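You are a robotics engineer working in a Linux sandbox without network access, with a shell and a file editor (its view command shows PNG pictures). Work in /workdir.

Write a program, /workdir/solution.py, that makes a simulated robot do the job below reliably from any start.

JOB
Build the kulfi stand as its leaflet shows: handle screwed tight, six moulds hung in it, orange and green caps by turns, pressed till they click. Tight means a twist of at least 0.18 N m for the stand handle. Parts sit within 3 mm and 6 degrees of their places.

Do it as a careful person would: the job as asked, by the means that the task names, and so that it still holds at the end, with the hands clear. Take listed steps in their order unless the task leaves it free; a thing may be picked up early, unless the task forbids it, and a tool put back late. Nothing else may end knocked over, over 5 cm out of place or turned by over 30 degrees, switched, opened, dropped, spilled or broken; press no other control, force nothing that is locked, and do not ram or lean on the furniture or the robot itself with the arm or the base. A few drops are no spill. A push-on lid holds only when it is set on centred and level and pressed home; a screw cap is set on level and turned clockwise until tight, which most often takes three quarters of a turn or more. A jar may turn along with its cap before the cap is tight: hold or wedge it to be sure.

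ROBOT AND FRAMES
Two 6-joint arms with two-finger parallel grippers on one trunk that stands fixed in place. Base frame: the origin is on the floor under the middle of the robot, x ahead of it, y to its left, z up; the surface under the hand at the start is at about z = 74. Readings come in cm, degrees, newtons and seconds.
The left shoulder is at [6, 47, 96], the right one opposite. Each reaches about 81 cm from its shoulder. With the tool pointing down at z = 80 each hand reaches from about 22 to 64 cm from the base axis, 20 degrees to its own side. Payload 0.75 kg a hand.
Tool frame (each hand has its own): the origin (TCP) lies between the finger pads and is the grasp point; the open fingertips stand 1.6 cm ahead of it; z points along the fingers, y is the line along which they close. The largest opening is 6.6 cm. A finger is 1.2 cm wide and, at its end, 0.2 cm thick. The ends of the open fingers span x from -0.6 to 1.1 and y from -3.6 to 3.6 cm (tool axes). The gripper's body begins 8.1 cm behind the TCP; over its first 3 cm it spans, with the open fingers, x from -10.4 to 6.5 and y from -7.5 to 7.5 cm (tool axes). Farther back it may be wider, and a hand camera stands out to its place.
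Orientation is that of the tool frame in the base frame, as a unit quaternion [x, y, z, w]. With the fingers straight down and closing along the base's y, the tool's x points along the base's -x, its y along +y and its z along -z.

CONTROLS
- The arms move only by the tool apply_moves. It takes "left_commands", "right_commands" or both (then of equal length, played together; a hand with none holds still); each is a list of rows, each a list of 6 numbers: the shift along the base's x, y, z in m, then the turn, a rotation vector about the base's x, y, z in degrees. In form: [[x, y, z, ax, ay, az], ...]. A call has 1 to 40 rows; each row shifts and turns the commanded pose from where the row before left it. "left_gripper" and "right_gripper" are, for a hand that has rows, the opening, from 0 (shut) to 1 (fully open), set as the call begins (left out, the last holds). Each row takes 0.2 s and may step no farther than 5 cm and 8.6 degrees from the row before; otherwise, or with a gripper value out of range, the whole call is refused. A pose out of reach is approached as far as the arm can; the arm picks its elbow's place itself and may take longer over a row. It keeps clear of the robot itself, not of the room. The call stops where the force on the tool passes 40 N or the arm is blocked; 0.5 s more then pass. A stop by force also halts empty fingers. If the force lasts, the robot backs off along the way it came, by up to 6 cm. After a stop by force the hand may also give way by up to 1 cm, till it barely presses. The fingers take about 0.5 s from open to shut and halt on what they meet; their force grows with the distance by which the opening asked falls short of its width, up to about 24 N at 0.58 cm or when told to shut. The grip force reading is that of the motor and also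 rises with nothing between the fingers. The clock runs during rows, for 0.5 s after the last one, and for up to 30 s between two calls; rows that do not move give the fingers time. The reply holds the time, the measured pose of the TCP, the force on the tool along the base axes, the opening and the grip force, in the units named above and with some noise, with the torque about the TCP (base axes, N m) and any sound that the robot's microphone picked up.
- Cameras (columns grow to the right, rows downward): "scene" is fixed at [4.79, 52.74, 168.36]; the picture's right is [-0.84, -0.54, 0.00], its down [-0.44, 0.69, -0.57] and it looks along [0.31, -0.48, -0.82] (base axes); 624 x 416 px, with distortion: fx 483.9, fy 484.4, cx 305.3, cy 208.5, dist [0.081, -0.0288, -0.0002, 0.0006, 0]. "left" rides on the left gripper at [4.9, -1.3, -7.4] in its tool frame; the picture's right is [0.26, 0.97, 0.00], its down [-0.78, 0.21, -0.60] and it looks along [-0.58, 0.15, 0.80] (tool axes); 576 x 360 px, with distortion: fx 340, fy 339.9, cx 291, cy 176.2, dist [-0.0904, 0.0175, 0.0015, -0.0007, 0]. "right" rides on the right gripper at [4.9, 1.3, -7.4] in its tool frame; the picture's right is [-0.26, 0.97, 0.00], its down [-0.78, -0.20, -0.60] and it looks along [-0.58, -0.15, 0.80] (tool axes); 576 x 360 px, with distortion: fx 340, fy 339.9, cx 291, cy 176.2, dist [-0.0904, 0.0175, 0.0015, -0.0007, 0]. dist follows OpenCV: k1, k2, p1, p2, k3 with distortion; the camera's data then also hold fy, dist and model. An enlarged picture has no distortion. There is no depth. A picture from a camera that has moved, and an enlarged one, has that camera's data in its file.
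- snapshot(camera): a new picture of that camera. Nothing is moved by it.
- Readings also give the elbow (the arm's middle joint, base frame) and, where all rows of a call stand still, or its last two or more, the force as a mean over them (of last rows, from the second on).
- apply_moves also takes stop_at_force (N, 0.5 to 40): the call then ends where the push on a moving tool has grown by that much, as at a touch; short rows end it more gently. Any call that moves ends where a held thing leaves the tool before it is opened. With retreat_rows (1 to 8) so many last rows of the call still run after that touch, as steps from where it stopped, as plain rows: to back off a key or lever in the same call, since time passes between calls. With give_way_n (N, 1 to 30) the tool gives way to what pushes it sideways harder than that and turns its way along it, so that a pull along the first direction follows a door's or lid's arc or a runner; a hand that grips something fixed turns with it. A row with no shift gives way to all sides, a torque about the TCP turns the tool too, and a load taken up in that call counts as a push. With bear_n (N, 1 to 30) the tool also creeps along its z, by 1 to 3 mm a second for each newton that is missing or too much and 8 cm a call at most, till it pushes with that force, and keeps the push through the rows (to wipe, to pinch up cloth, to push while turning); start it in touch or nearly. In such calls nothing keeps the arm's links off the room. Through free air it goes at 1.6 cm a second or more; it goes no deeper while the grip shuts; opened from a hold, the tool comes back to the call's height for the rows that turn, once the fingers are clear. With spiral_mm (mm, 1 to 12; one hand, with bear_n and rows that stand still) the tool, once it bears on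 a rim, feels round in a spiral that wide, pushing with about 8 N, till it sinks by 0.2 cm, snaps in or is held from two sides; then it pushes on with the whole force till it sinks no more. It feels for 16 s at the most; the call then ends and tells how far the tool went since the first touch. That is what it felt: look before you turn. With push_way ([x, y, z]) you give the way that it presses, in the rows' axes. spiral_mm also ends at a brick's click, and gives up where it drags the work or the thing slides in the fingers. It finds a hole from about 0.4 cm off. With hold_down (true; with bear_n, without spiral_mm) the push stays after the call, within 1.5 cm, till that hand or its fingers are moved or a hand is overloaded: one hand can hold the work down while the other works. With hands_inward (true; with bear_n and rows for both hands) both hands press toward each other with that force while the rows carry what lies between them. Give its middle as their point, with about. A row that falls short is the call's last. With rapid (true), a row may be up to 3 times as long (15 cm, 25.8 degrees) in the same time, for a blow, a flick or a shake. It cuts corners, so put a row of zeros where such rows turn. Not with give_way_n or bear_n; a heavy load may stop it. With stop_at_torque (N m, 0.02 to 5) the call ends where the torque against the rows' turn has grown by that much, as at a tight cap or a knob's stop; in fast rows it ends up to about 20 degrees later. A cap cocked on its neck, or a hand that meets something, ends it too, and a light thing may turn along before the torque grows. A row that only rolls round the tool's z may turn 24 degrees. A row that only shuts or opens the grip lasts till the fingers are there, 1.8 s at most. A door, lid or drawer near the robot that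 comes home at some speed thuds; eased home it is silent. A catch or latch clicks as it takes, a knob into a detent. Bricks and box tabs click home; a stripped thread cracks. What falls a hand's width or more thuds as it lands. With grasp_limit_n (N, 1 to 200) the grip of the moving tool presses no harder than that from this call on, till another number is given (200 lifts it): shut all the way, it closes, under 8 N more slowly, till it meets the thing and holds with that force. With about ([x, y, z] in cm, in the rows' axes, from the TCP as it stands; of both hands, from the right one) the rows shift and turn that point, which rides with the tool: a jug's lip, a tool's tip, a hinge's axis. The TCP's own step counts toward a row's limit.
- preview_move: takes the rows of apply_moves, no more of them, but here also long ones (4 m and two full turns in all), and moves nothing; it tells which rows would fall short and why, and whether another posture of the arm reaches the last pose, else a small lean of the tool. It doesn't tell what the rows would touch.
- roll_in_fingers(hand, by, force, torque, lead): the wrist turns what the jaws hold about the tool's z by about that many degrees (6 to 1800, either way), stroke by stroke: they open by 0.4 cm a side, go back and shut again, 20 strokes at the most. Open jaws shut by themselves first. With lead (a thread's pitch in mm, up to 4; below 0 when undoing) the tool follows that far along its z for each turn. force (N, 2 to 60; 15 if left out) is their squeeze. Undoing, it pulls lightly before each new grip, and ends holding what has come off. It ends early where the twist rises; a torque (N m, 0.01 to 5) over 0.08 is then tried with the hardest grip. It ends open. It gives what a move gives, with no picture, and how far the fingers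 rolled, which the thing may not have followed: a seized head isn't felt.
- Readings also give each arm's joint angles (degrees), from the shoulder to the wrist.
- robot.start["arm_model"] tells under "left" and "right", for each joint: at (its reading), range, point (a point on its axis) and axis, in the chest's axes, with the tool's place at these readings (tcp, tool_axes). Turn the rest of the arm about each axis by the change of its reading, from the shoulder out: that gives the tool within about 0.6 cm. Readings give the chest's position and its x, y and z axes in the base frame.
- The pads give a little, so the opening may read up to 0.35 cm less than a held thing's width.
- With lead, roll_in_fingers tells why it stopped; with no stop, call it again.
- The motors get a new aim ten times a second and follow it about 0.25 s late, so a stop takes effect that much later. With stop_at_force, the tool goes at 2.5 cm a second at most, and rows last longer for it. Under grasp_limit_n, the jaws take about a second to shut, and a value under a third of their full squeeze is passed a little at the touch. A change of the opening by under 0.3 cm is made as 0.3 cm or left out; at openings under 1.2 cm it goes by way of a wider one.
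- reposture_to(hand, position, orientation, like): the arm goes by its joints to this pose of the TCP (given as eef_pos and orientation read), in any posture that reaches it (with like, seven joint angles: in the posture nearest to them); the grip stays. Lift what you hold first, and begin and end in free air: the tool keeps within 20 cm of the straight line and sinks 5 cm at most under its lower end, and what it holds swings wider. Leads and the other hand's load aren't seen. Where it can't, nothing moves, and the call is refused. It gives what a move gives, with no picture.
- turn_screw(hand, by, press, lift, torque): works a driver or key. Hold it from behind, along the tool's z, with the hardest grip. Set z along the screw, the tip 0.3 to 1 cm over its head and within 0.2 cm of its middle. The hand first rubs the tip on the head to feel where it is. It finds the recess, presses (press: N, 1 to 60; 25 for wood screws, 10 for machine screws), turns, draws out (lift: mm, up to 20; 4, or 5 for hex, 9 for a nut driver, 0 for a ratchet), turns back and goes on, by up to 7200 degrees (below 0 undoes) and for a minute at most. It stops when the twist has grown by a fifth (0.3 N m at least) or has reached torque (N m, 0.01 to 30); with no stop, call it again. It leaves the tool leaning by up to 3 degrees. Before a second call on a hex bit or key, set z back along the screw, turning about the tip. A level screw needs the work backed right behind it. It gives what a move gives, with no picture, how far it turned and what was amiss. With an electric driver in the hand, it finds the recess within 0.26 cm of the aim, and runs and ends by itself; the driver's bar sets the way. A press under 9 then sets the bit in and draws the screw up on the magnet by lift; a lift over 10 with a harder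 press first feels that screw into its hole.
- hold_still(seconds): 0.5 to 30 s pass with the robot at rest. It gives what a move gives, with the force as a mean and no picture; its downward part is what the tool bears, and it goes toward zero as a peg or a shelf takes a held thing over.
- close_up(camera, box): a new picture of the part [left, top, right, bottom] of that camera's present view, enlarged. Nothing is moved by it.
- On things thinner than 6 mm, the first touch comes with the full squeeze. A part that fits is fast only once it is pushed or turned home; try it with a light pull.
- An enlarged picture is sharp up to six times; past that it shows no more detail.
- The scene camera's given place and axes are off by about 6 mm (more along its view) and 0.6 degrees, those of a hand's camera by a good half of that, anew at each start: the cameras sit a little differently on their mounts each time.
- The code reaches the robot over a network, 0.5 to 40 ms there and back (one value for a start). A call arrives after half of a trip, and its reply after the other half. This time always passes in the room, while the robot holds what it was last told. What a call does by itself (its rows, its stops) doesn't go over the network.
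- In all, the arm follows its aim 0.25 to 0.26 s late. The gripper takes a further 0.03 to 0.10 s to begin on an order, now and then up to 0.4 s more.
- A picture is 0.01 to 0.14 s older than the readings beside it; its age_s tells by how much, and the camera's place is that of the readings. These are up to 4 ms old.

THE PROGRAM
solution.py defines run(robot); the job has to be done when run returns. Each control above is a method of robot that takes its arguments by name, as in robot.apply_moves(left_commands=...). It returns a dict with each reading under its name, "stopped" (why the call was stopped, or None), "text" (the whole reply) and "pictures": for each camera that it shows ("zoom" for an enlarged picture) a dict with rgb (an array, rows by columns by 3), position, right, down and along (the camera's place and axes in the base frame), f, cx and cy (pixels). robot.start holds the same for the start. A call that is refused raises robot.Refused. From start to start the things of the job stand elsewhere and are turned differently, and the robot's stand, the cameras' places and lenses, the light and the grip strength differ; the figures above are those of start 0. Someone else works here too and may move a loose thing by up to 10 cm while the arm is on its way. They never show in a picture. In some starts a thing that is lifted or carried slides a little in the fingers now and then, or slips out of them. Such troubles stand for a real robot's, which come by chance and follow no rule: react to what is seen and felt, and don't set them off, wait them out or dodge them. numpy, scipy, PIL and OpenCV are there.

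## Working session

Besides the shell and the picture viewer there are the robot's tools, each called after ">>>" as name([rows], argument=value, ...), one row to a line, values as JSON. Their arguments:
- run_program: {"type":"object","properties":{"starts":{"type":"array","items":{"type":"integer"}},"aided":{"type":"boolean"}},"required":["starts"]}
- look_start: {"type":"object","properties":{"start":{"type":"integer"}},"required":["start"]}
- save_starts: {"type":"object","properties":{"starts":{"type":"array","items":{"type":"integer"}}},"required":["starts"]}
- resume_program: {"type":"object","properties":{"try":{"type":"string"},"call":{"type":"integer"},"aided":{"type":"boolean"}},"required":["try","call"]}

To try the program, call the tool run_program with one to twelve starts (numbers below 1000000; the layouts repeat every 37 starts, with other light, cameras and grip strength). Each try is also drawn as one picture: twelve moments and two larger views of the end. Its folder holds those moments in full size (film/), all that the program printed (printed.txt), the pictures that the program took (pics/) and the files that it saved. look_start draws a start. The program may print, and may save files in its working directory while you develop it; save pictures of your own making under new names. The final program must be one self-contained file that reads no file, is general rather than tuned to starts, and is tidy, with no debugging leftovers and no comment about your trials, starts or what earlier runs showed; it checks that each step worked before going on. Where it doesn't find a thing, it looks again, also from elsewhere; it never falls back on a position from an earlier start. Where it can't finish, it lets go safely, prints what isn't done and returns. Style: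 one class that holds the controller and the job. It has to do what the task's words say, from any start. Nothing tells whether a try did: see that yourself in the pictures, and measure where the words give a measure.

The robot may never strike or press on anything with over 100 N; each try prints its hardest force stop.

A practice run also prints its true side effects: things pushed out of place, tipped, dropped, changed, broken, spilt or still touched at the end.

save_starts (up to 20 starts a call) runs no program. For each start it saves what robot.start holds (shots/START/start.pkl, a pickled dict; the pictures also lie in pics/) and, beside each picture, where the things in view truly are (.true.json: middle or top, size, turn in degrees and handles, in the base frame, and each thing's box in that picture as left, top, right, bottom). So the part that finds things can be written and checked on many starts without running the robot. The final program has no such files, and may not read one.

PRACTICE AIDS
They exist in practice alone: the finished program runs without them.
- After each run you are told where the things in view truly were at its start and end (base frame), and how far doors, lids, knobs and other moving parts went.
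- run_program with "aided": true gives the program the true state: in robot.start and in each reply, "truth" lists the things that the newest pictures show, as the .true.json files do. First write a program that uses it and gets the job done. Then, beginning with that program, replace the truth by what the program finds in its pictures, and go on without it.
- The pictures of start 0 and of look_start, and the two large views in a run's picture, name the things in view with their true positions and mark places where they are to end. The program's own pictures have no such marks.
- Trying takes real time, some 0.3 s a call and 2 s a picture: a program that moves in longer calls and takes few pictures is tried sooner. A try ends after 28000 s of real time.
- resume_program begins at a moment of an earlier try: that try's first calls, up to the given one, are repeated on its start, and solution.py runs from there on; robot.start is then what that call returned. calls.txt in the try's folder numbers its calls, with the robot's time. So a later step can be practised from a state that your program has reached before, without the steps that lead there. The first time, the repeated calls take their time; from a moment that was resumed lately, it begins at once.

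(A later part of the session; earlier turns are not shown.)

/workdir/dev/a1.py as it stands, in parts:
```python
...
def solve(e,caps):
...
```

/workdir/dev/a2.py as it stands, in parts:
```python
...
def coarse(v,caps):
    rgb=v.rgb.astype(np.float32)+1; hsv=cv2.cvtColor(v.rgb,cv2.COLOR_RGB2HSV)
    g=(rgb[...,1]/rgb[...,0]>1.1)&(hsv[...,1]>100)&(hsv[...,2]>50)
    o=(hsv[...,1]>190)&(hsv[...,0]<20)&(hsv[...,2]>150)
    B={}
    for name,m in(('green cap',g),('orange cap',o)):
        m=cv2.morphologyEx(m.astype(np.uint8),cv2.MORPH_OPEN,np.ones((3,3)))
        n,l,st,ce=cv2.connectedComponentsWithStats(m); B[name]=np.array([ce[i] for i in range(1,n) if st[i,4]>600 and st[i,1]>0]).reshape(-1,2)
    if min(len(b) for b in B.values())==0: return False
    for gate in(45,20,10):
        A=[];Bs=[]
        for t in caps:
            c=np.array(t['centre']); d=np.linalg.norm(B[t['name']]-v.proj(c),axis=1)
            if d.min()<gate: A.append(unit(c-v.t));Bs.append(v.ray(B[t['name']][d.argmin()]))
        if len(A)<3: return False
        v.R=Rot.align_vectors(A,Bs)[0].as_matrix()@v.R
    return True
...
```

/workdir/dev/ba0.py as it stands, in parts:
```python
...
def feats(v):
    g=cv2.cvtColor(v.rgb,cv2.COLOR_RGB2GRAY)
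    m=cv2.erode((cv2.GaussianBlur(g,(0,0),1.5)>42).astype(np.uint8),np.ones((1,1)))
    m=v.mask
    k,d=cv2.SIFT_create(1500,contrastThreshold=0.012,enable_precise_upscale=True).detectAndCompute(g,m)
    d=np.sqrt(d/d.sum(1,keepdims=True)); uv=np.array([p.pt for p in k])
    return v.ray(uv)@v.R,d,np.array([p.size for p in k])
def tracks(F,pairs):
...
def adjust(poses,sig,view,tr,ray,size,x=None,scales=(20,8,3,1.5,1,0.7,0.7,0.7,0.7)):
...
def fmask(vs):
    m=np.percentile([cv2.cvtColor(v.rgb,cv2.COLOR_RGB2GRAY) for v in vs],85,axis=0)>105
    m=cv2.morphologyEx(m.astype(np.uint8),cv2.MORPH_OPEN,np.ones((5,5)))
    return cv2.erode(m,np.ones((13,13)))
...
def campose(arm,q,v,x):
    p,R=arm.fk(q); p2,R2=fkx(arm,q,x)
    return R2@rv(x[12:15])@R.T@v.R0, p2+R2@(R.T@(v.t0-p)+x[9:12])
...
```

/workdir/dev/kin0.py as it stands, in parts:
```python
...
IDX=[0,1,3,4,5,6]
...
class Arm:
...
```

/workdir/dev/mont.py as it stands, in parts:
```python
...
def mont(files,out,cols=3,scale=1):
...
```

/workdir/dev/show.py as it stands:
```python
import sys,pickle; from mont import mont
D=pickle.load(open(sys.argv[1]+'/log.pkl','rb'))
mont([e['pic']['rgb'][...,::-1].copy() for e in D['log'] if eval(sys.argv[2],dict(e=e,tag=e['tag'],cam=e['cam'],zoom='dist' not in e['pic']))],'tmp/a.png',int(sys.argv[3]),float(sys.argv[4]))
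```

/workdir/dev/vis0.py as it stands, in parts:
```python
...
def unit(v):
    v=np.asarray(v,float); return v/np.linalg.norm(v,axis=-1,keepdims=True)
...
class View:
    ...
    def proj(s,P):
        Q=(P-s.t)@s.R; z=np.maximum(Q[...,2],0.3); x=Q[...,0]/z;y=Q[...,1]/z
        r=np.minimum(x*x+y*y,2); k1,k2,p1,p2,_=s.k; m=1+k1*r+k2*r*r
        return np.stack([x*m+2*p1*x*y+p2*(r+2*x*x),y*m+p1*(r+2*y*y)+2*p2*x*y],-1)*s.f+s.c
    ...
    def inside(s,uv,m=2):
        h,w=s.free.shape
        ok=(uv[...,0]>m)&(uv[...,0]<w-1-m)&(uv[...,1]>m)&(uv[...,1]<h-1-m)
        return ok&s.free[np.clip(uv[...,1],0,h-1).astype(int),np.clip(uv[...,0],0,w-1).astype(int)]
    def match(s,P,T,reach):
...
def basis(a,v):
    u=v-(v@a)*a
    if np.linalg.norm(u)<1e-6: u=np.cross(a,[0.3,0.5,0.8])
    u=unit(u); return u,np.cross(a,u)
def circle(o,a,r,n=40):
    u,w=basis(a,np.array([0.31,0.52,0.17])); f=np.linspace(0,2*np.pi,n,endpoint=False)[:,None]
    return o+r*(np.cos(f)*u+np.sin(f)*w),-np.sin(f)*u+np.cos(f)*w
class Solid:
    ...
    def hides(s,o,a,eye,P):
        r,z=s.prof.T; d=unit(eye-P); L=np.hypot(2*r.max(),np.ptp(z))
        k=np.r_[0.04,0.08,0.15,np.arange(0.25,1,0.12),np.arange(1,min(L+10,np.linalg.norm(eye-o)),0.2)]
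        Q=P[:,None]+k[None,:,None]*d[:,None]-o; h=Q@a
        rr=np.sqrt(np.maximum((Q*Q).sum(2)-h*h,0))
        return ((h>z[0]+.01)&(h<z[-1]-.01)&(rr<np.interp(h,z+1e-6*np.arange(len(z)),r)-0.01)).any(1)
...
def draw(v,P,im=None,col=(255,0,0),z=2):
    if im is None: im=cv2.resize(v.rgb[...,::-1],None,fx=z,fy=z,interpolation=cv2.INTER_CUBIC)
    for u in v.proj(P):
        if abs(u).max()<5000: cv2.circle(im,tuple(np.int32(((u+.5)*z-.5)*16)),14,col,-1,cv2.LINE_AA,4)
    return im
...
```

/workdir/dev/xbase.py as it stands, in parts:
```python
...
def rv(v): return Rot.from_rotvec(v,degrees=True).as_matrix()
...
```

View /workdir/tmp/a.png

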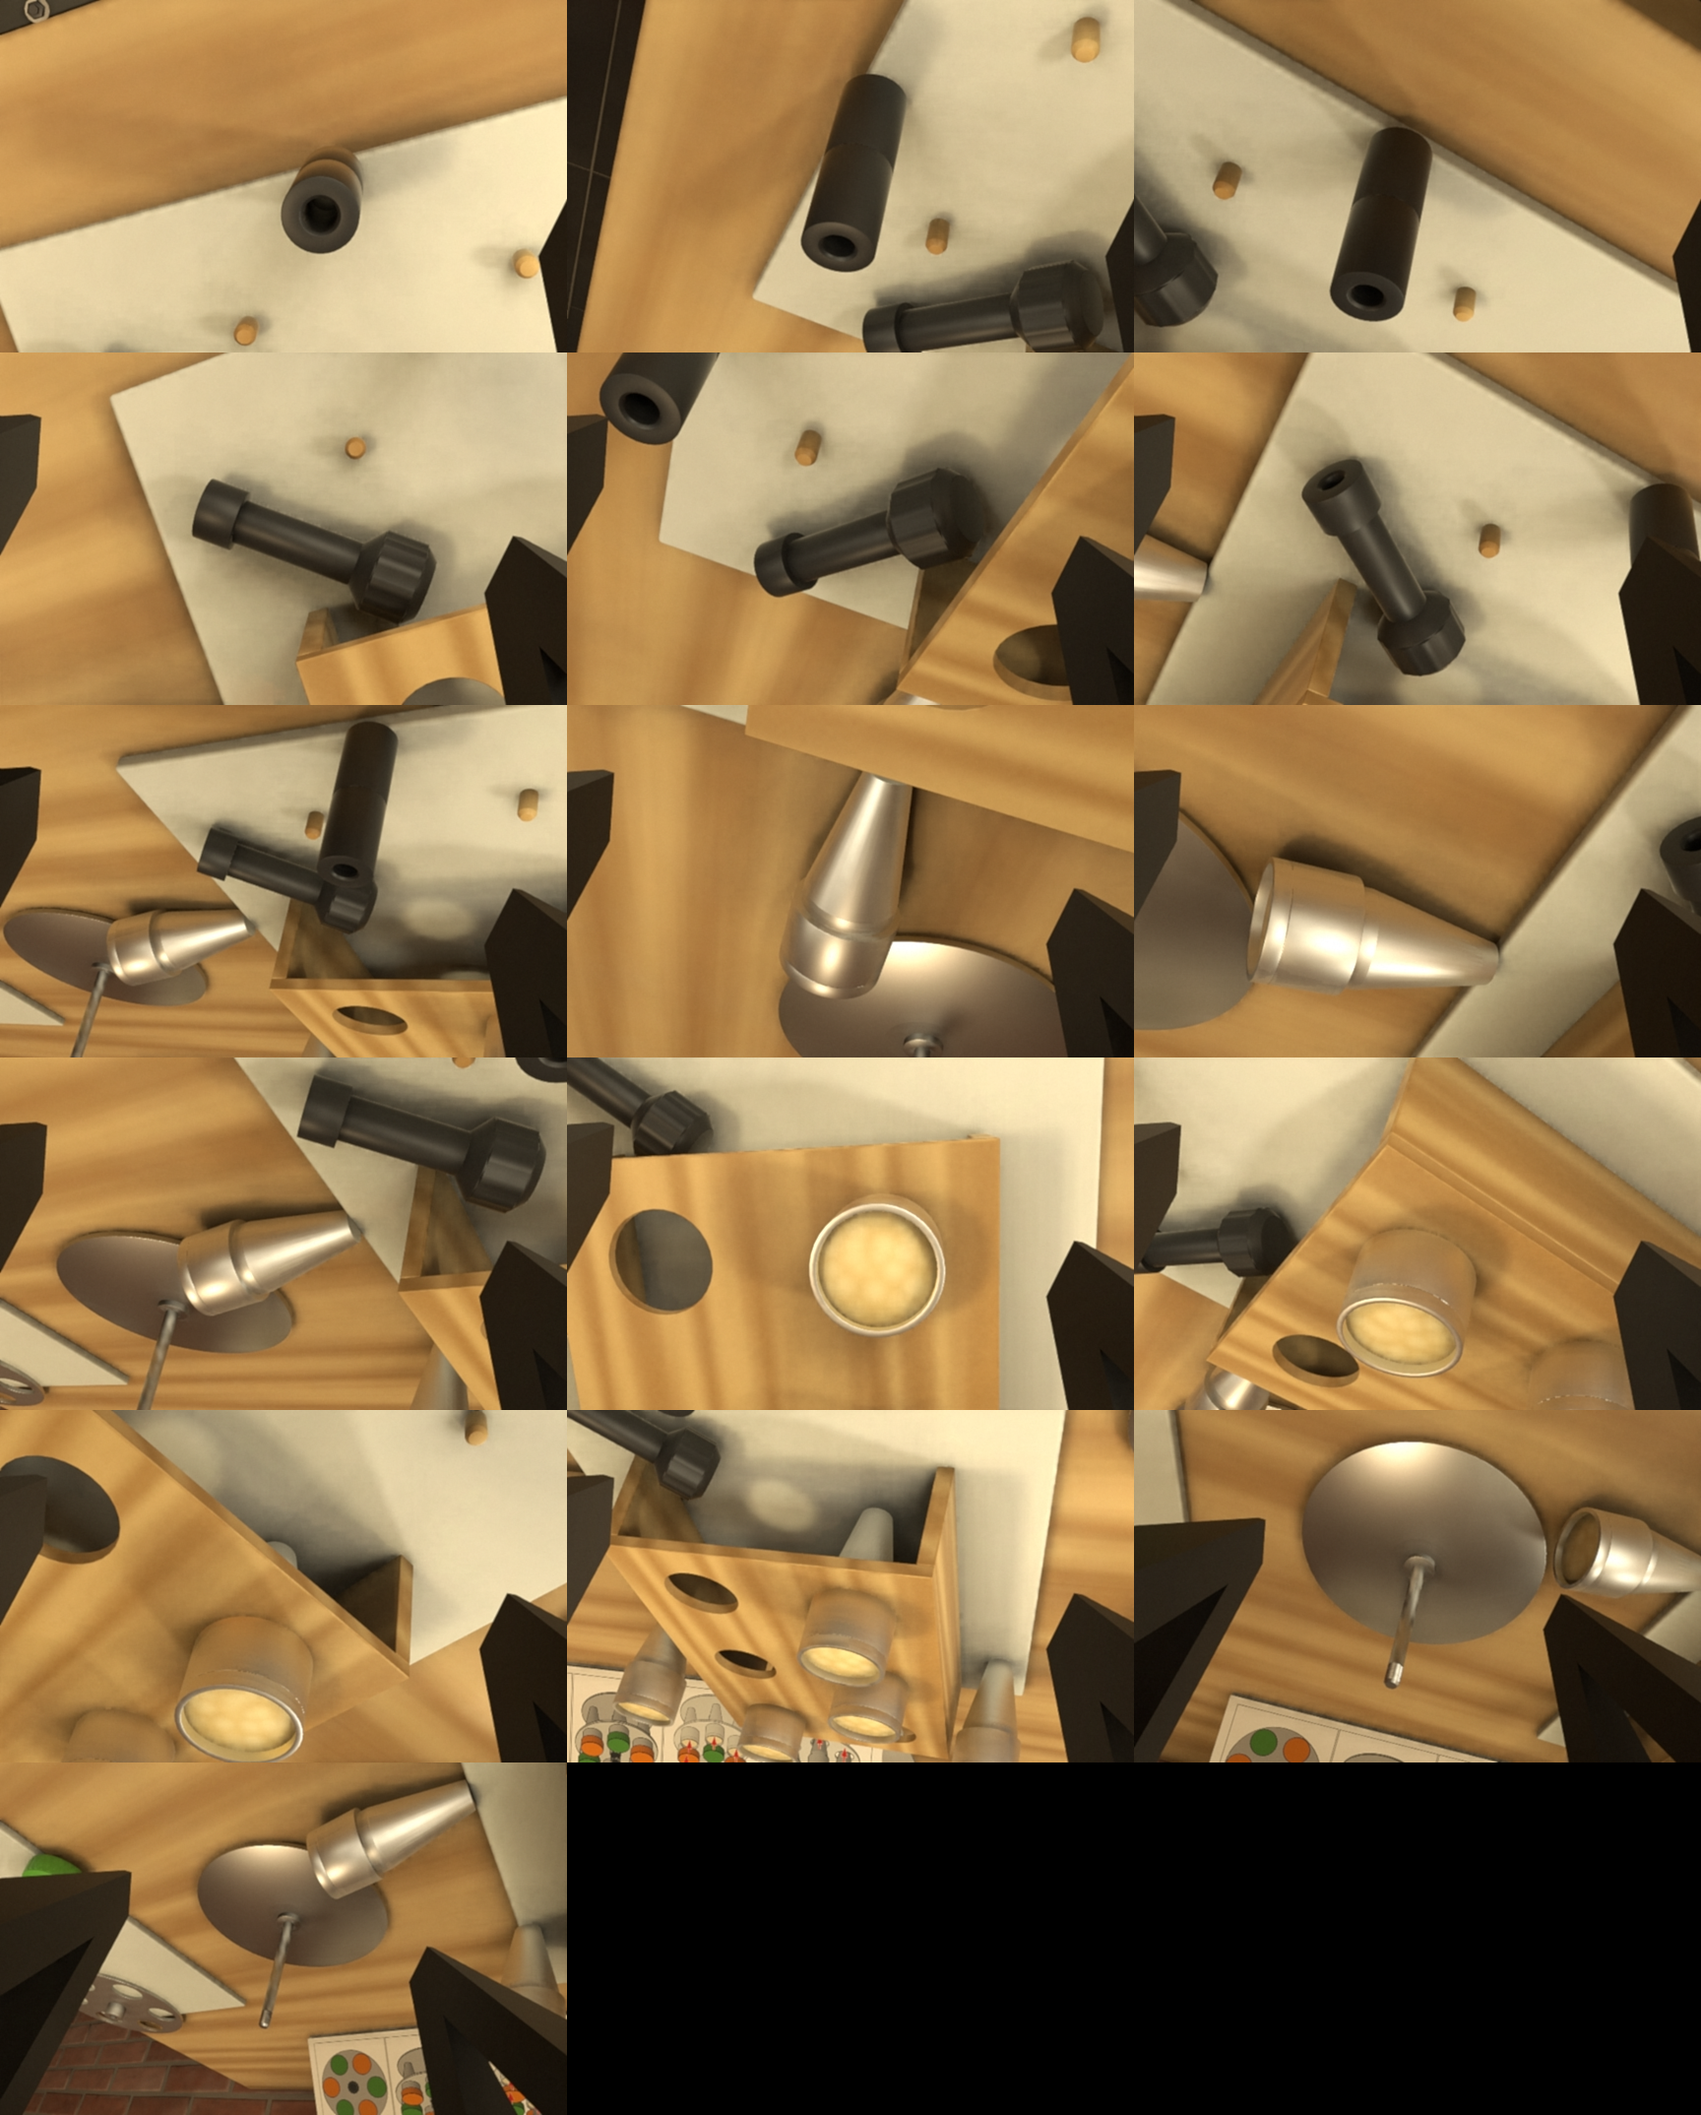

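```bash
cd /workdir; python3 dev/show.py runs/006_start2 "(zoom and cam=='right') or tag=='finger'" 4 0.85
```

```text
(no output)
```

View /workdir/tmp/a.png

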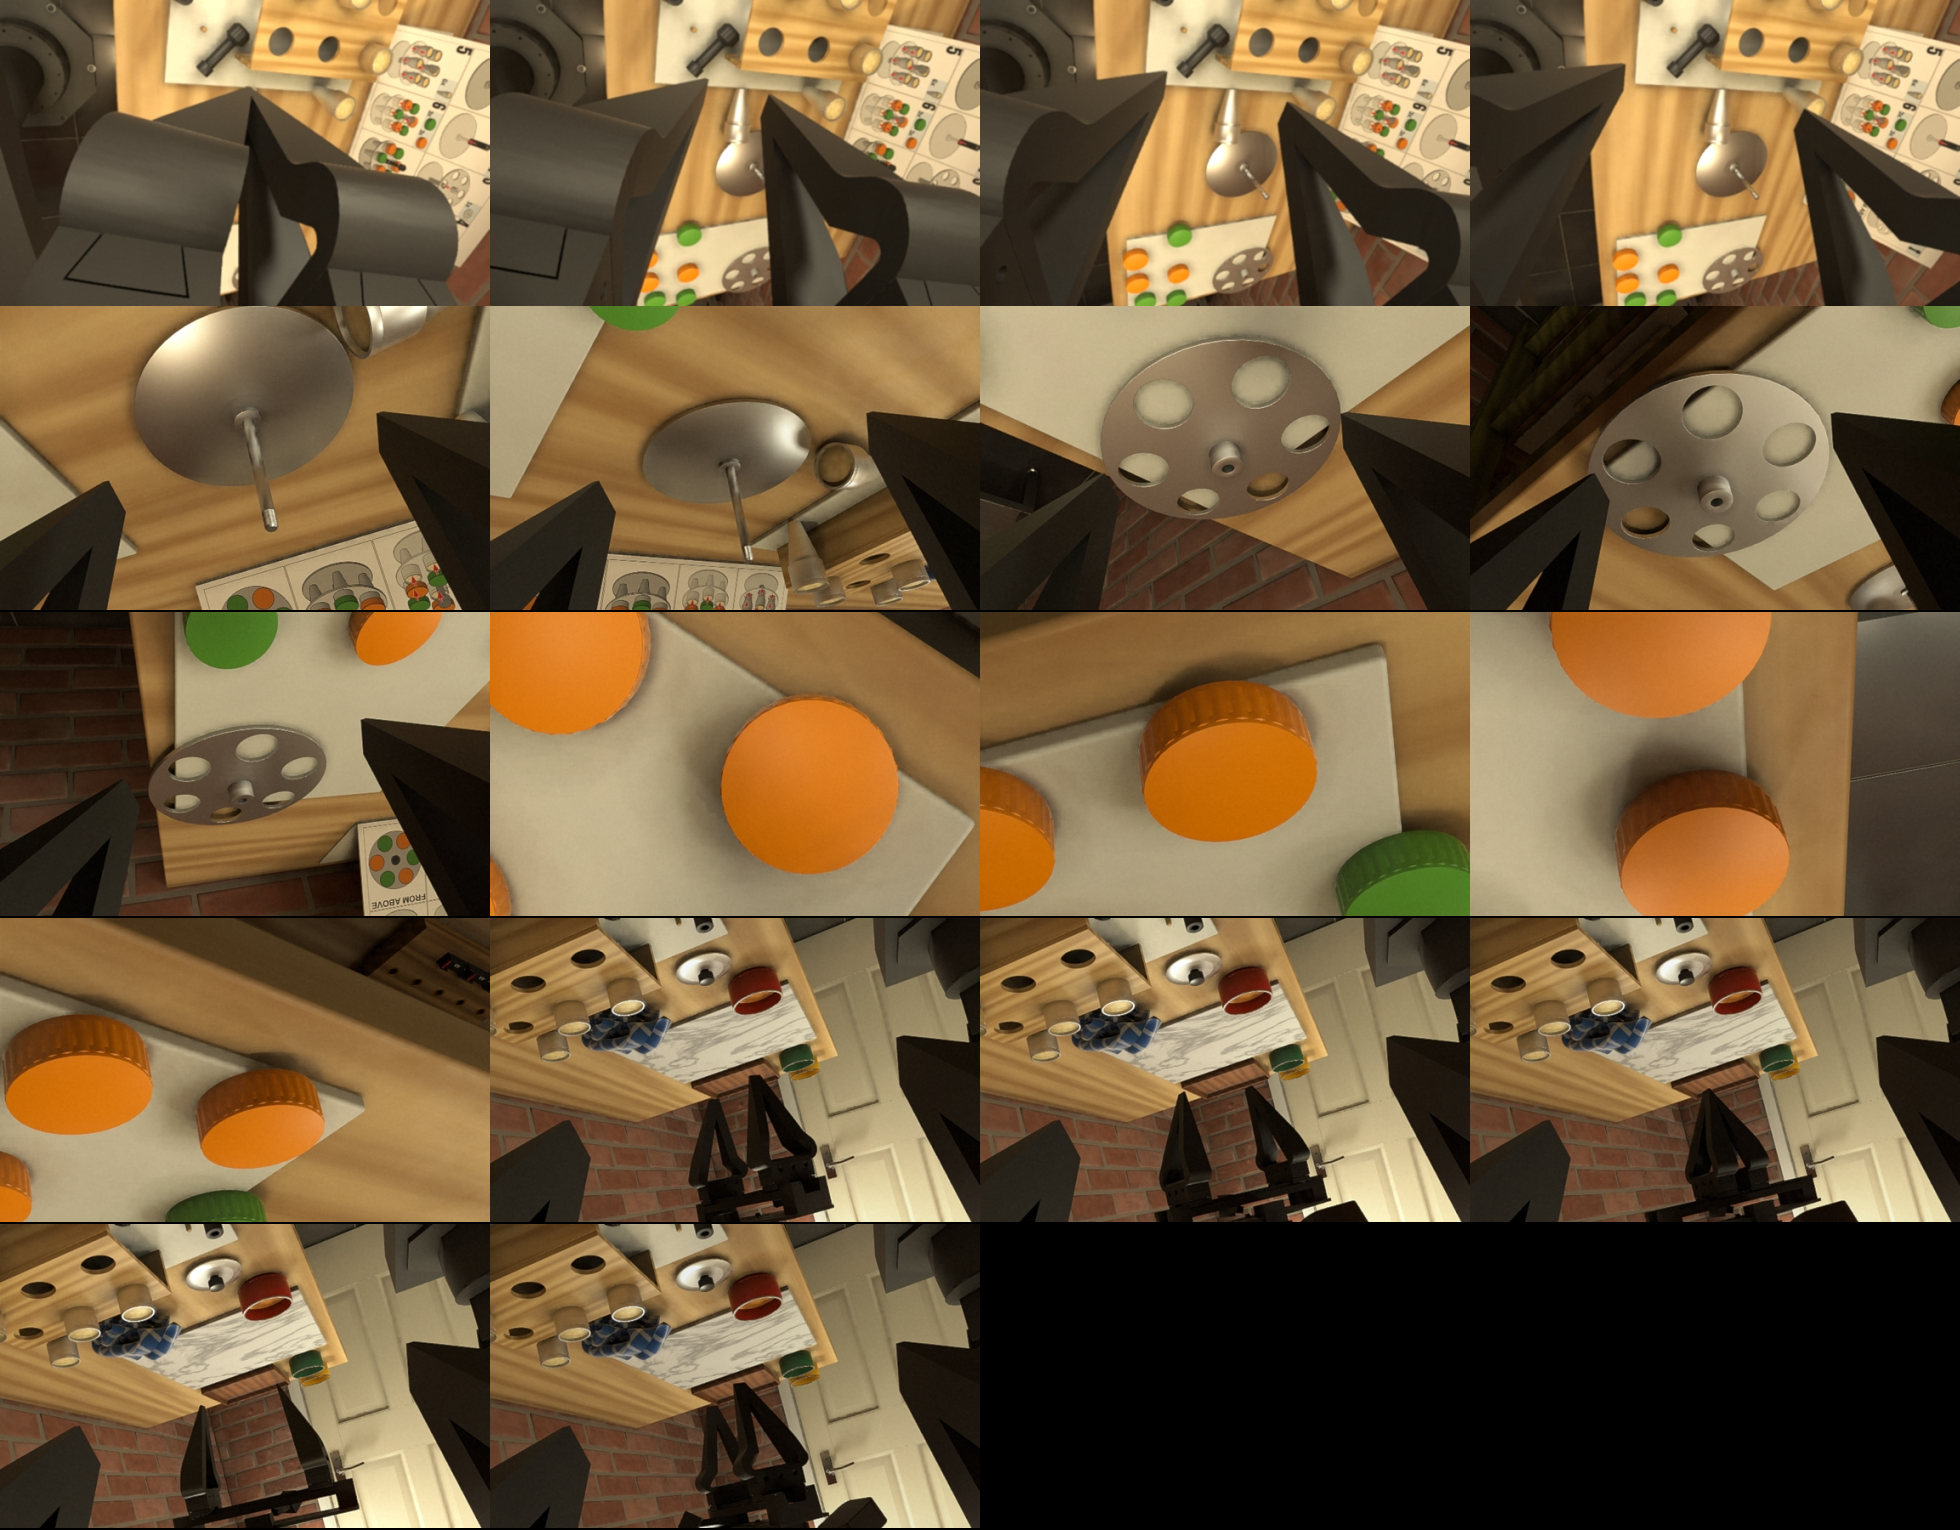

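```bash
cd /workdir; cat > dev/a4.py <<'E'
from ba0 import *
run='runs/006_start2'
D=pickle.load(open(run+'/log.pkl','rb')); L=[e for e in D['log'] if e['cam']!='scene']
arms={h:Arm(h) for h in('left','right')}
for e in L:
    e['v']=View(e['pic']); e['q']=np.array(e['read'][e['cam']+'_joint angles'])[IDX]
def calib(S):
    for h in arms:
        m=fmask([e['v'] for e in L if e['cam']==h and 'dist' in e['pic'] and e['tag']!='finger'])
        for e in S:
            if e['cam']==h: e['v'].mask=m
    F=[feats(e['v']) for e in S]
    T=tracks(F,[(i,j) for i in range(len(S)) for j in range(i)]); print(len(T[0]),np.bincount(T[0]))
    def poses(x):
        P=[campose(arms[e['cam']],e['q'],e['v'],x[:15] if e['cam']=='left' else x[15:]) for e in S]; return np.array([p[0] for p in P]),np.array([p[1] for p in P])
    base=np.r_[1,2,2,4,4,4,[1]*3,[.4]*3,[.4]*3]
    x,e,X,sd,w0=adjust(poses,np.r_[base,base],*T)
    print(np.median(np.linalg.norm(e,axis=1))); print(x.reshape(2,-1)); print(sd.reshape(2,-1))
    return x,X
if __name__=='__main__':
    calib([e for e in L if e['tag']=='cal'])
    x,X=calib([e for e in L if 'dist' in e['pic'] and e['tag'] not in('finger','grip')])
    for e in L:
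        e['v'].R,e['v'].t=campose(arms[e['cam']],e['q'],e['v'],x[:15] if e['cam']=='left' else x[15:])
    pickle.dump((x,X,[(e['v'].R,e['v'].t) for e in L]),open('tmp/cal6.pkl','wb'))
E
time python3 dev/a4.py
```

```text
3387 [421 361 340 313 148 167 177 224 228 293 137 222  84  42 130 100]
0.2207636421698582
[[-0.08  0.3   0.19  2.36 -0.82 -4.41  0.46 -0.04  0.2   0.    0.06 -0.41 -0.21  0.35  0.03]
 [ 0.68  0.24 -0.11 -4.07  0.13  2.69 -0.47  0.04 -0.2   0.03  0.12  0.41  0.1   0.1   0.01]]
[[0.55 0.09 0.08 0.02 0.05 0.41 0.83 0.72 0.71 0.05 0.04 0.11 0.04 0.03 0.4 ]
 [0.55 0.13 0.12 0.02 0.09 0.41 0.83 0.72 0.71 0.06 0.06 0.13 0.04 0.05 0.4 ]]
6589 [418 371 355 382 168 199 197 272  72  83  60  66  88 123 303  44 157 291  31 123  27 284 245 216 236 309 132 223  95  62 136 130 155 144  61  21 100   0  78   0 132]
0.2826526581826372
[[-0.1   0.32  0.23  2.35 -0.81 -4.45  0.4   0.04  0.28  0.02  0.04 -0.53 -0.22  0.35  0.03]
 [ 0.7   0.52 -0.41 -4.04  0.34  2.7  -0.56  0.02 -0.21  0.14  0.08  0.18  0.05 -0.    0.06]]
[[0.53 0.04 0.03 0.01 0.02 0.4  0.83 0.71 0.71 0.02 0.04 0.02 0.02 0.02 0.4 ]
 [0.53 0.05 0.04 0.01 0.03 0.4  0.83 0.71 0.71 0.03 0.05 0.05 0.02 0.03 0.4 ]]
real	0m28.985s
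user	0m47.183s
sys	0m1.381s
```

```bash
cd /workdir; cat > dev/a5.py <<'E'
from a4 import *
x,X,P=pickle.load(open('tmp/cal6.pkl','rb'))
for e,(R,t) in zip(L,P): e['v'].R,e['v'].t=R,t
for e in L:
    v=e['v']; v.free=np.ones(v.rgb.shape[:2],bool)
tr=D['start']['truth']
def axis(t):
    return rv([0,0,t['yaw']])@rv([0,t['tilt'],0])@UP
def edgesW(prof,rings,o,a,eye,step=0.12):
    s=Solid(prof); allp=np.array(list(prof)+list(rings),float); n_=len(allp)
    v=eye-o; h=v@a; u,w=basis(a,v); Dd=v@u; Ps=[];Ts=[];Ws=[]
    for i,(r,z) in enumerate(allp):
        P,T=circle(o+z*a,a,r,int(max(16,2*np.pi*r/step))); Ps.append(P);Ts.append(T); W=np.zeros((len(P),n_));W[:,i]=1;Ws.append(W)
    for i,((r0,z0),(r1,z1)) in enumerate(zip(s.prof[:-1],s.prof[1:])):
        if z1-z0<0.25: continue
        c=(r0+(r1-r0)/(z1-z0)*(h-z0))/Dd
        if abs(c)>=1: continue
        n=int(max(2,(z1-z0)/step)); k=((np.arange(n)+.5)/n)[:,None]
        for sg in(1,-1):
            e=c*u+sg*np.sqrt(1-c*c)*w; A=o+z0*a+r0*e;B=o+z1*a+r1*e
            Ps.append(A+k*(B-A));Ts.append(np.tile(unit(B-A),(n,1))); W=np.zeros((n,n_));W[:,i]=1-k[:,0];W[:,i+1]=k[:,0];Ws.append(W)
    P=np.concatenate(Ps);m=~s.hides(o,a,eye,P)
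    return P[m],np.concatenate(Ts)[m],np.concatenate(Ws)[m]
def fitshape(vs,prof,rings,o,a,name,free=True):
    allp=np.array(list(prof)+list(rings),float); n=len(allp); k=len(prof); p0=allp.copy()
    for it,reach in enumerate((25,15,10,6,4,4,3,3,3,2,2,2)):
        Js=[];rs=[];ws=[]
        for i,v in enumerate(vs):
            P,T,W=edgesW(allp[:k],allp[k:],o,a,v.t); off,w,g=v.match(P,T,reach)
            er=unit((P-o)-((P-o)@a)[:,None]*a); Jc=np.zeros((len(P),3*len(vs))); Jc[:,3*i:3*i+3]=-np.cross(P-v.t,g)*np.pi/180
            Js.append(np.c_[g,np.cross(P-o,g)*np.pi/180,W*(g*er).sum(1)[:,None],W*(g@a)[:,None],Jc]); rs.append(off); ws.append(w)
        J=np.concatenate(Js);r=np.concatenate(rs);w=np.concatenate(ws); d=np.zeros(J.shape[1])
        pri=np.r_[[1]*3,[0.1]*3,[1e3 if it>3 and free else 1e8]*(2*n),[3e3]*(3*len(vs))]
        for _ in range(5):
            ww=w/(1+((r-J@d)/(reach*.3))**2); d=np.linalg.solve(J.T@(J*ww[:,None])+np.diag(pri),J.T@(ww*r))
        o=o+d[:3];a=rv(d[3:6])@a; allp[:,0]+=d[6:6+n];allp[:,1]+=d[6+n:6+2*n]; allp[:k,1]=np.maximum.accumulate(allp[:k,1])
        for i,v in enumerate(vs): v.R=rv(d[6+2*n+3*i:][:3])@v.R
    print(name,o,a,[tuple(map(float,p.round(2))) for p in allp])
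    return [draw(v,edgesW(allp[:k],allp[k:],o,a,v.t,0.2)[0],z=1) for v in vs]
Z=lambda tag,cam:[e['v'] for e in L if e['tag']==tag and e['cam']==cam and 'dist' not in e['pic']]
T=lambda n:[t for t in tr if n in t['name']]
if __name__=='__main__':
    sh=np.array([-0.4,-0.3,-0.3]); out=[]
    t=T('sleeve')[0]; out+=fitshape(Z('black sleeve','left'),[(1,-2.9),(1,2.9)],[(0.55,2.9)],t['centre']+sh,UP,'sleeve')[:3]
    t=T('handle')[0]; print(t,axis(t))
    ax=unit([np.cos(np.radians(t['yaw']-90)),np.sin(np.radians(t['yaw']-90)),.05])
    out+=fitshape(Z('stand handle','left'),[(1,-4.2),(1,-2.9),(.75,-2.9),(.75,1.4),(1.45,2),(1.45,3.6),(.9,4.2)],[(.5,-4.2)],t['centre']+sh,ax,'handle')[:3]
    t=[t for t in T('mould') if t['tilt']>45][0]; ax=unit([np.cos(np.radians(t['yaw']-90)),np.sin(np.radians(t['yaw']-90)),.22])
    M=[(.75,-4.3),(1.85,.9),(2.1,1.1),(2.1,3.6),(2,3.7),(2,4.3)]
    out+=fitshape(Z('kulfi mould','left')[:3],M,[(1.8,4.3)],t['centre']+sh,ax,'mould')
    out+=fitshape(Z('kulfi mould','left')[3:6],M,[(1.8,4.3),(1.75,3.7)],T('mould')[0]['centre']+sh,UP,'mould')
    t=T('foot')[0]; out+=fitshape(Z('kulfi stand foot','left')+Z('kulfi stand foot','right'),[(7.6,0),(7.6,.3),(.9,.3),(.9,.7),(.4,.7),(.4,10),(.25,10.2)],[],t['centre']+sh-[0,0,5.1],UP,'foot')[:3]
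    t=T('disc')[0]; out+=fitshape(Z('holed disc','right'),[(8.8,0),(8.8,.25),(1,.25),(1,2)],[(.5,2)],t['centre']+sh-[0,0,1],UP,'disc')
    t=T('cap')[0]; fitshape(Z('orange cap','right'),[(2.4,0),(2.4,1.6)],[],t['centre']+sh-[0,0,.8],UP,'cap')
    mont(out,'tmp/a.png',3)
E
python3 dev/a5.py
```

```text
sleeve [37.07 29.56 77.52] [ 0. -0.  1.] [(0.98, -2.92), (1.0, 2.89), (0.52, 2.92)]
{'name': 'stand handle', 'centre': [43.3, 23.5, 76.1], 'size': [2.9, 2.9, 8.4], 'yaw': 147.0, 'tilt': 87, 'foot_top_z': [73.9, 78.3]} [-0.84  0.54  0.05]
handle [43.51 23.14 76.21] [0.64 0.77 0.05] [(1.07, -4.29), (1.06, -2.92), (0.76, -2.91), (0.76, 1.46), (1.48, 2.12), (1.48, 3.61), (1.08, 4.04), (0.52, -4.1)]
mould [49.38 12.86 75.53] [-0.04 -0.97  0.22] [(0.81, -4.36), (1.86, 0.94), (2.1, 1.24), (2.11, 3.66), (2.11, 3.66), (2.09, 4.23), (2.08, 4.23)]
mould [50.35 33.55 79.24] [-0.03  0.02  1.  ] [(0.63, -4.19), (1.74, 0.92), (2.12, 1.3), (2.07, 3.72), (1.98, 3.72), (2.03, 4.31), (1.85, 4.22), (1.75, 3.7)]
foot [54.83  1.42 74.09] [ 0. -0.  1.] [(7.59, 0.17), (7.59, 0.17), (0.91, 0.42), (0.98, 0.83), (0.37, 0.85), (0.39, 9.93), (0.0, 10.07)]
disc [ 61.56 -32.41  74.57] [ 0.01 -0.01  1.  ] [(8.78, 0.27), (8.78, 0.27), (1.2, 0.29), (1.2, 1.87), (0.43, 1.85)]
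cap [ 34.17 -17.88  74.65] [ 0. -0.  1.] [(2.41, 0.02), (2.41, 1.58)]
```

View /workdir/tmp/a.png

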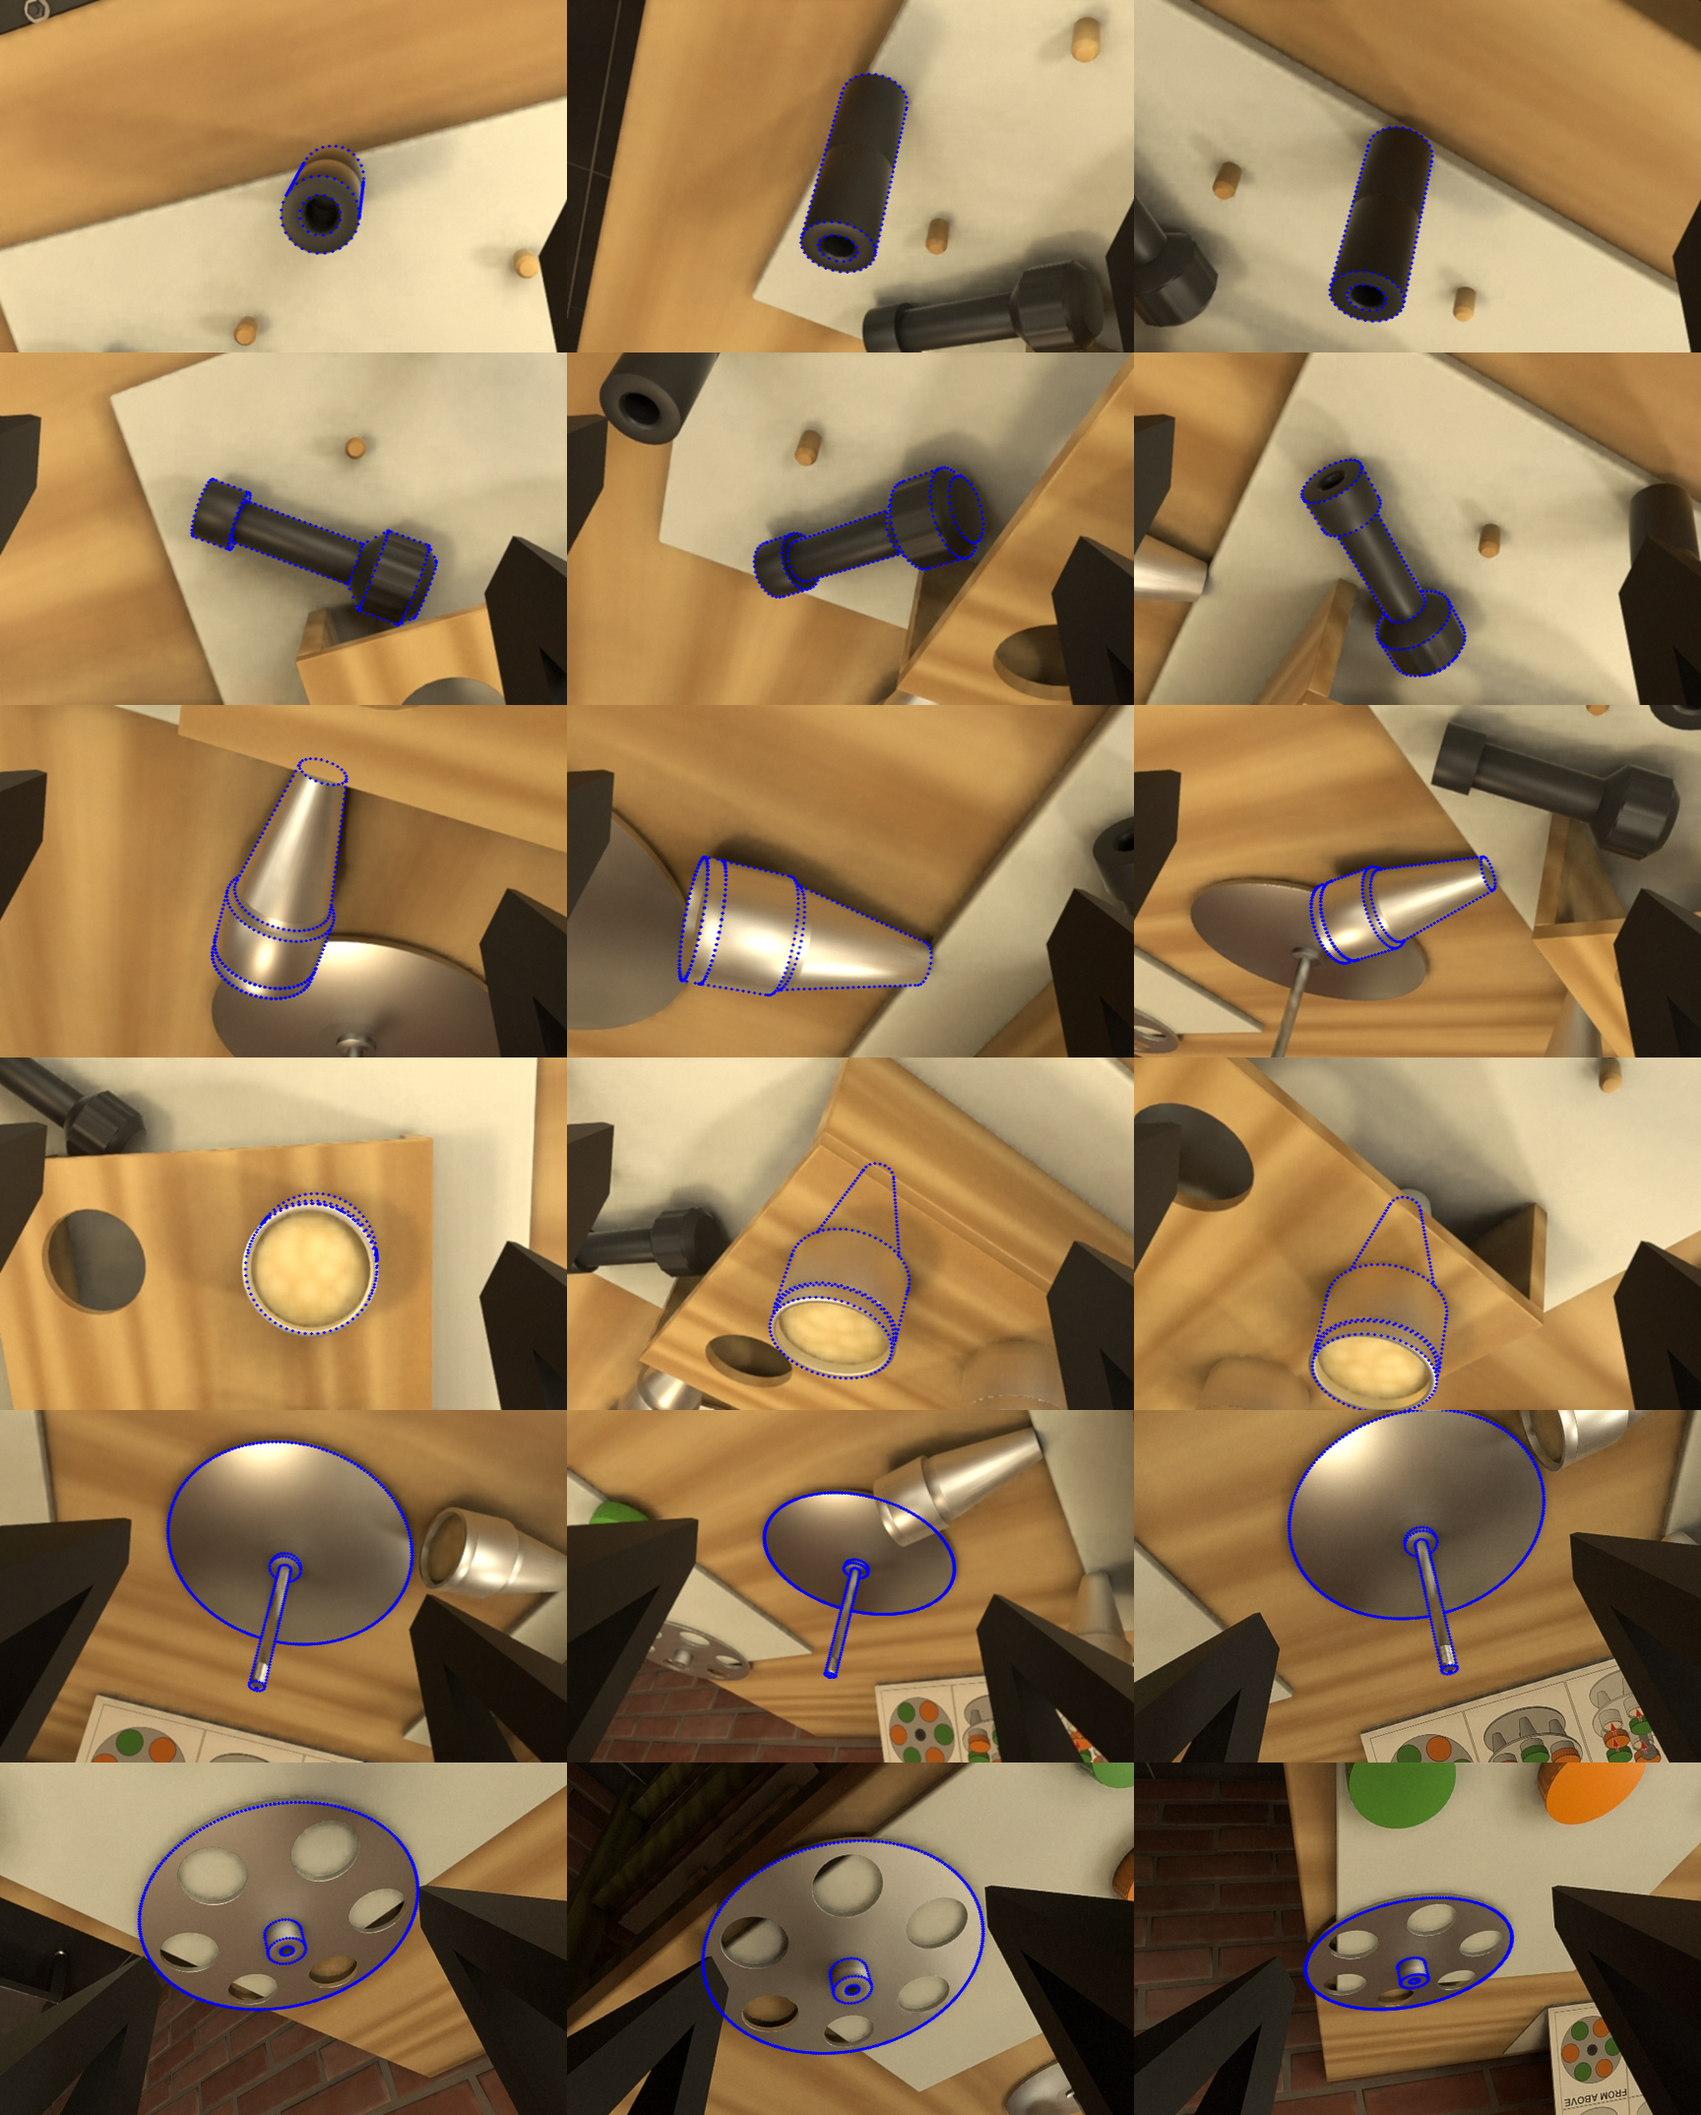

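```bash
cd /workdir
cat > dev/a6.py <<'E'
from a5 import *
seen={}
for e in D['log']:
    for t in e['truth'] or []: seen[t['name']]=t
print([t for n,t in seen.items() if not any(k in n for k in('mould','cap','disc','foot','sleeve','handle')) or 'board' in n])
def ortho(vs,z,x0,x1,y0,y1,k=12):
    xs=np.arange(x1,x0,-1/k);ys=np.arange(y1,y0,-1/k); G=np.stack([*np.meshgrid(xs,ys,indexing='ij'),np.full((len(xs),len(ys)),z)],-1)
    ims=[]
    for v in vs:
        uv=v.proj(G).astype(np.float32); im=cv2.remap(v.rgb[...,::-1].copy(),uv[...,0],uv[...,1],cv2.INTER_LINEAR).astype(float)
        im[~v.inside(uv)]=np.nan; ims.append(im)
    im=np.nan_to_num(np.nanmedian(ims,0)).astype(np.uint8)
    for x in range(int(x0)//5*5+5,int(x1),5):
        cv2.line(im,(0,int((x1-x)*k)),(8,int((x1-x)*k)),(255,0,0)); cv2.putText(im,str(x),(10,int((x1-x)*k)+4),0,.4,(255,255,0))
    for y in range(int(y0)//5*5+5,int(y1),5):
        cv2.line(im,(int((y1-y)*k),0),(int((y1-y)*k),8),(255,0,0)); cv2.putText(im,str(y),(int((y1-y)*k)-8,22),0,.4,(255,255,0))
    return im
vs=[]
for h in arms:
    m=fmask([e['v'] for e in L if e['cam']==h and 'dist' in e['pic'] and e['tag']!='finger'])
    for e in L:
        if e['cam']==h and 'dist' in e['pic'] and e['tag'] not in('finger','grip'): e['v'].free=m>0; vs.append(e['v'])
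mont([ortho(vs,74.3,22,92,-50,65),ortho(vs,80.3,40,75,-50,65)],'tmp/a.png',1)
# disc holes
o=np.array([61.56,-32.41,74.57+.28]); from scipy.optimize import minimize
best=None
for yaw in np.arange(0,60,3.):
    sc=0
    for v in Z('holed disc','right'):
        E=[circle(o+rv([0,0,yaw+60*i])@[6.1,0,0],UP,1.9,20) for i in range(6)]; off,w,g=v.match(*map(np.concatenate,zip(*E)),8); sc+=(w*np.exp(-off**2/18)).sum()
    if best is None or sc>best[0]: best=(sc,yaw)
yaw=best[1];Rr=6.1;r=1.9
for reach in(8,5,3,2,2,1.5):
    Js=[];rs=[];ws=[]
    for v in Z('holed disc','right'):
        cs=[o+rv([0,0,yaw+60*i])@[Rr,0,0] for i in range(6)]; P,T_=map(np.concatenate,zip(*[circle(c,UP,r,30) for c in cs])); Cc=np.repeat(cs,30,0)
        off,w,g=v.match(P,T_,reach); Js.append(np.c_[(g*unit(Cc-o)).sum(1),(g*unit(P-Cc)).sum(1),np.cross(P-o,g)[:,2]*np.pi/180,g]);rs.append(off);ws.append(w/(1+(off/reach*3)**2))
    J=np.concatenate(Js);w=np.concatenate(ws);d=np.linalg.solve(J.T@(J*w[:,None]),J.T@(w*np.concatenate(rs))); Rr+=d[0];r+=d[1];yaw+=d[2];o=o+d[3:]
print('holes',Rr,r,yaw,o)
E
python3 dev/a6.py 2>&1 | grep -v Warn
```

```text
(no output)
```

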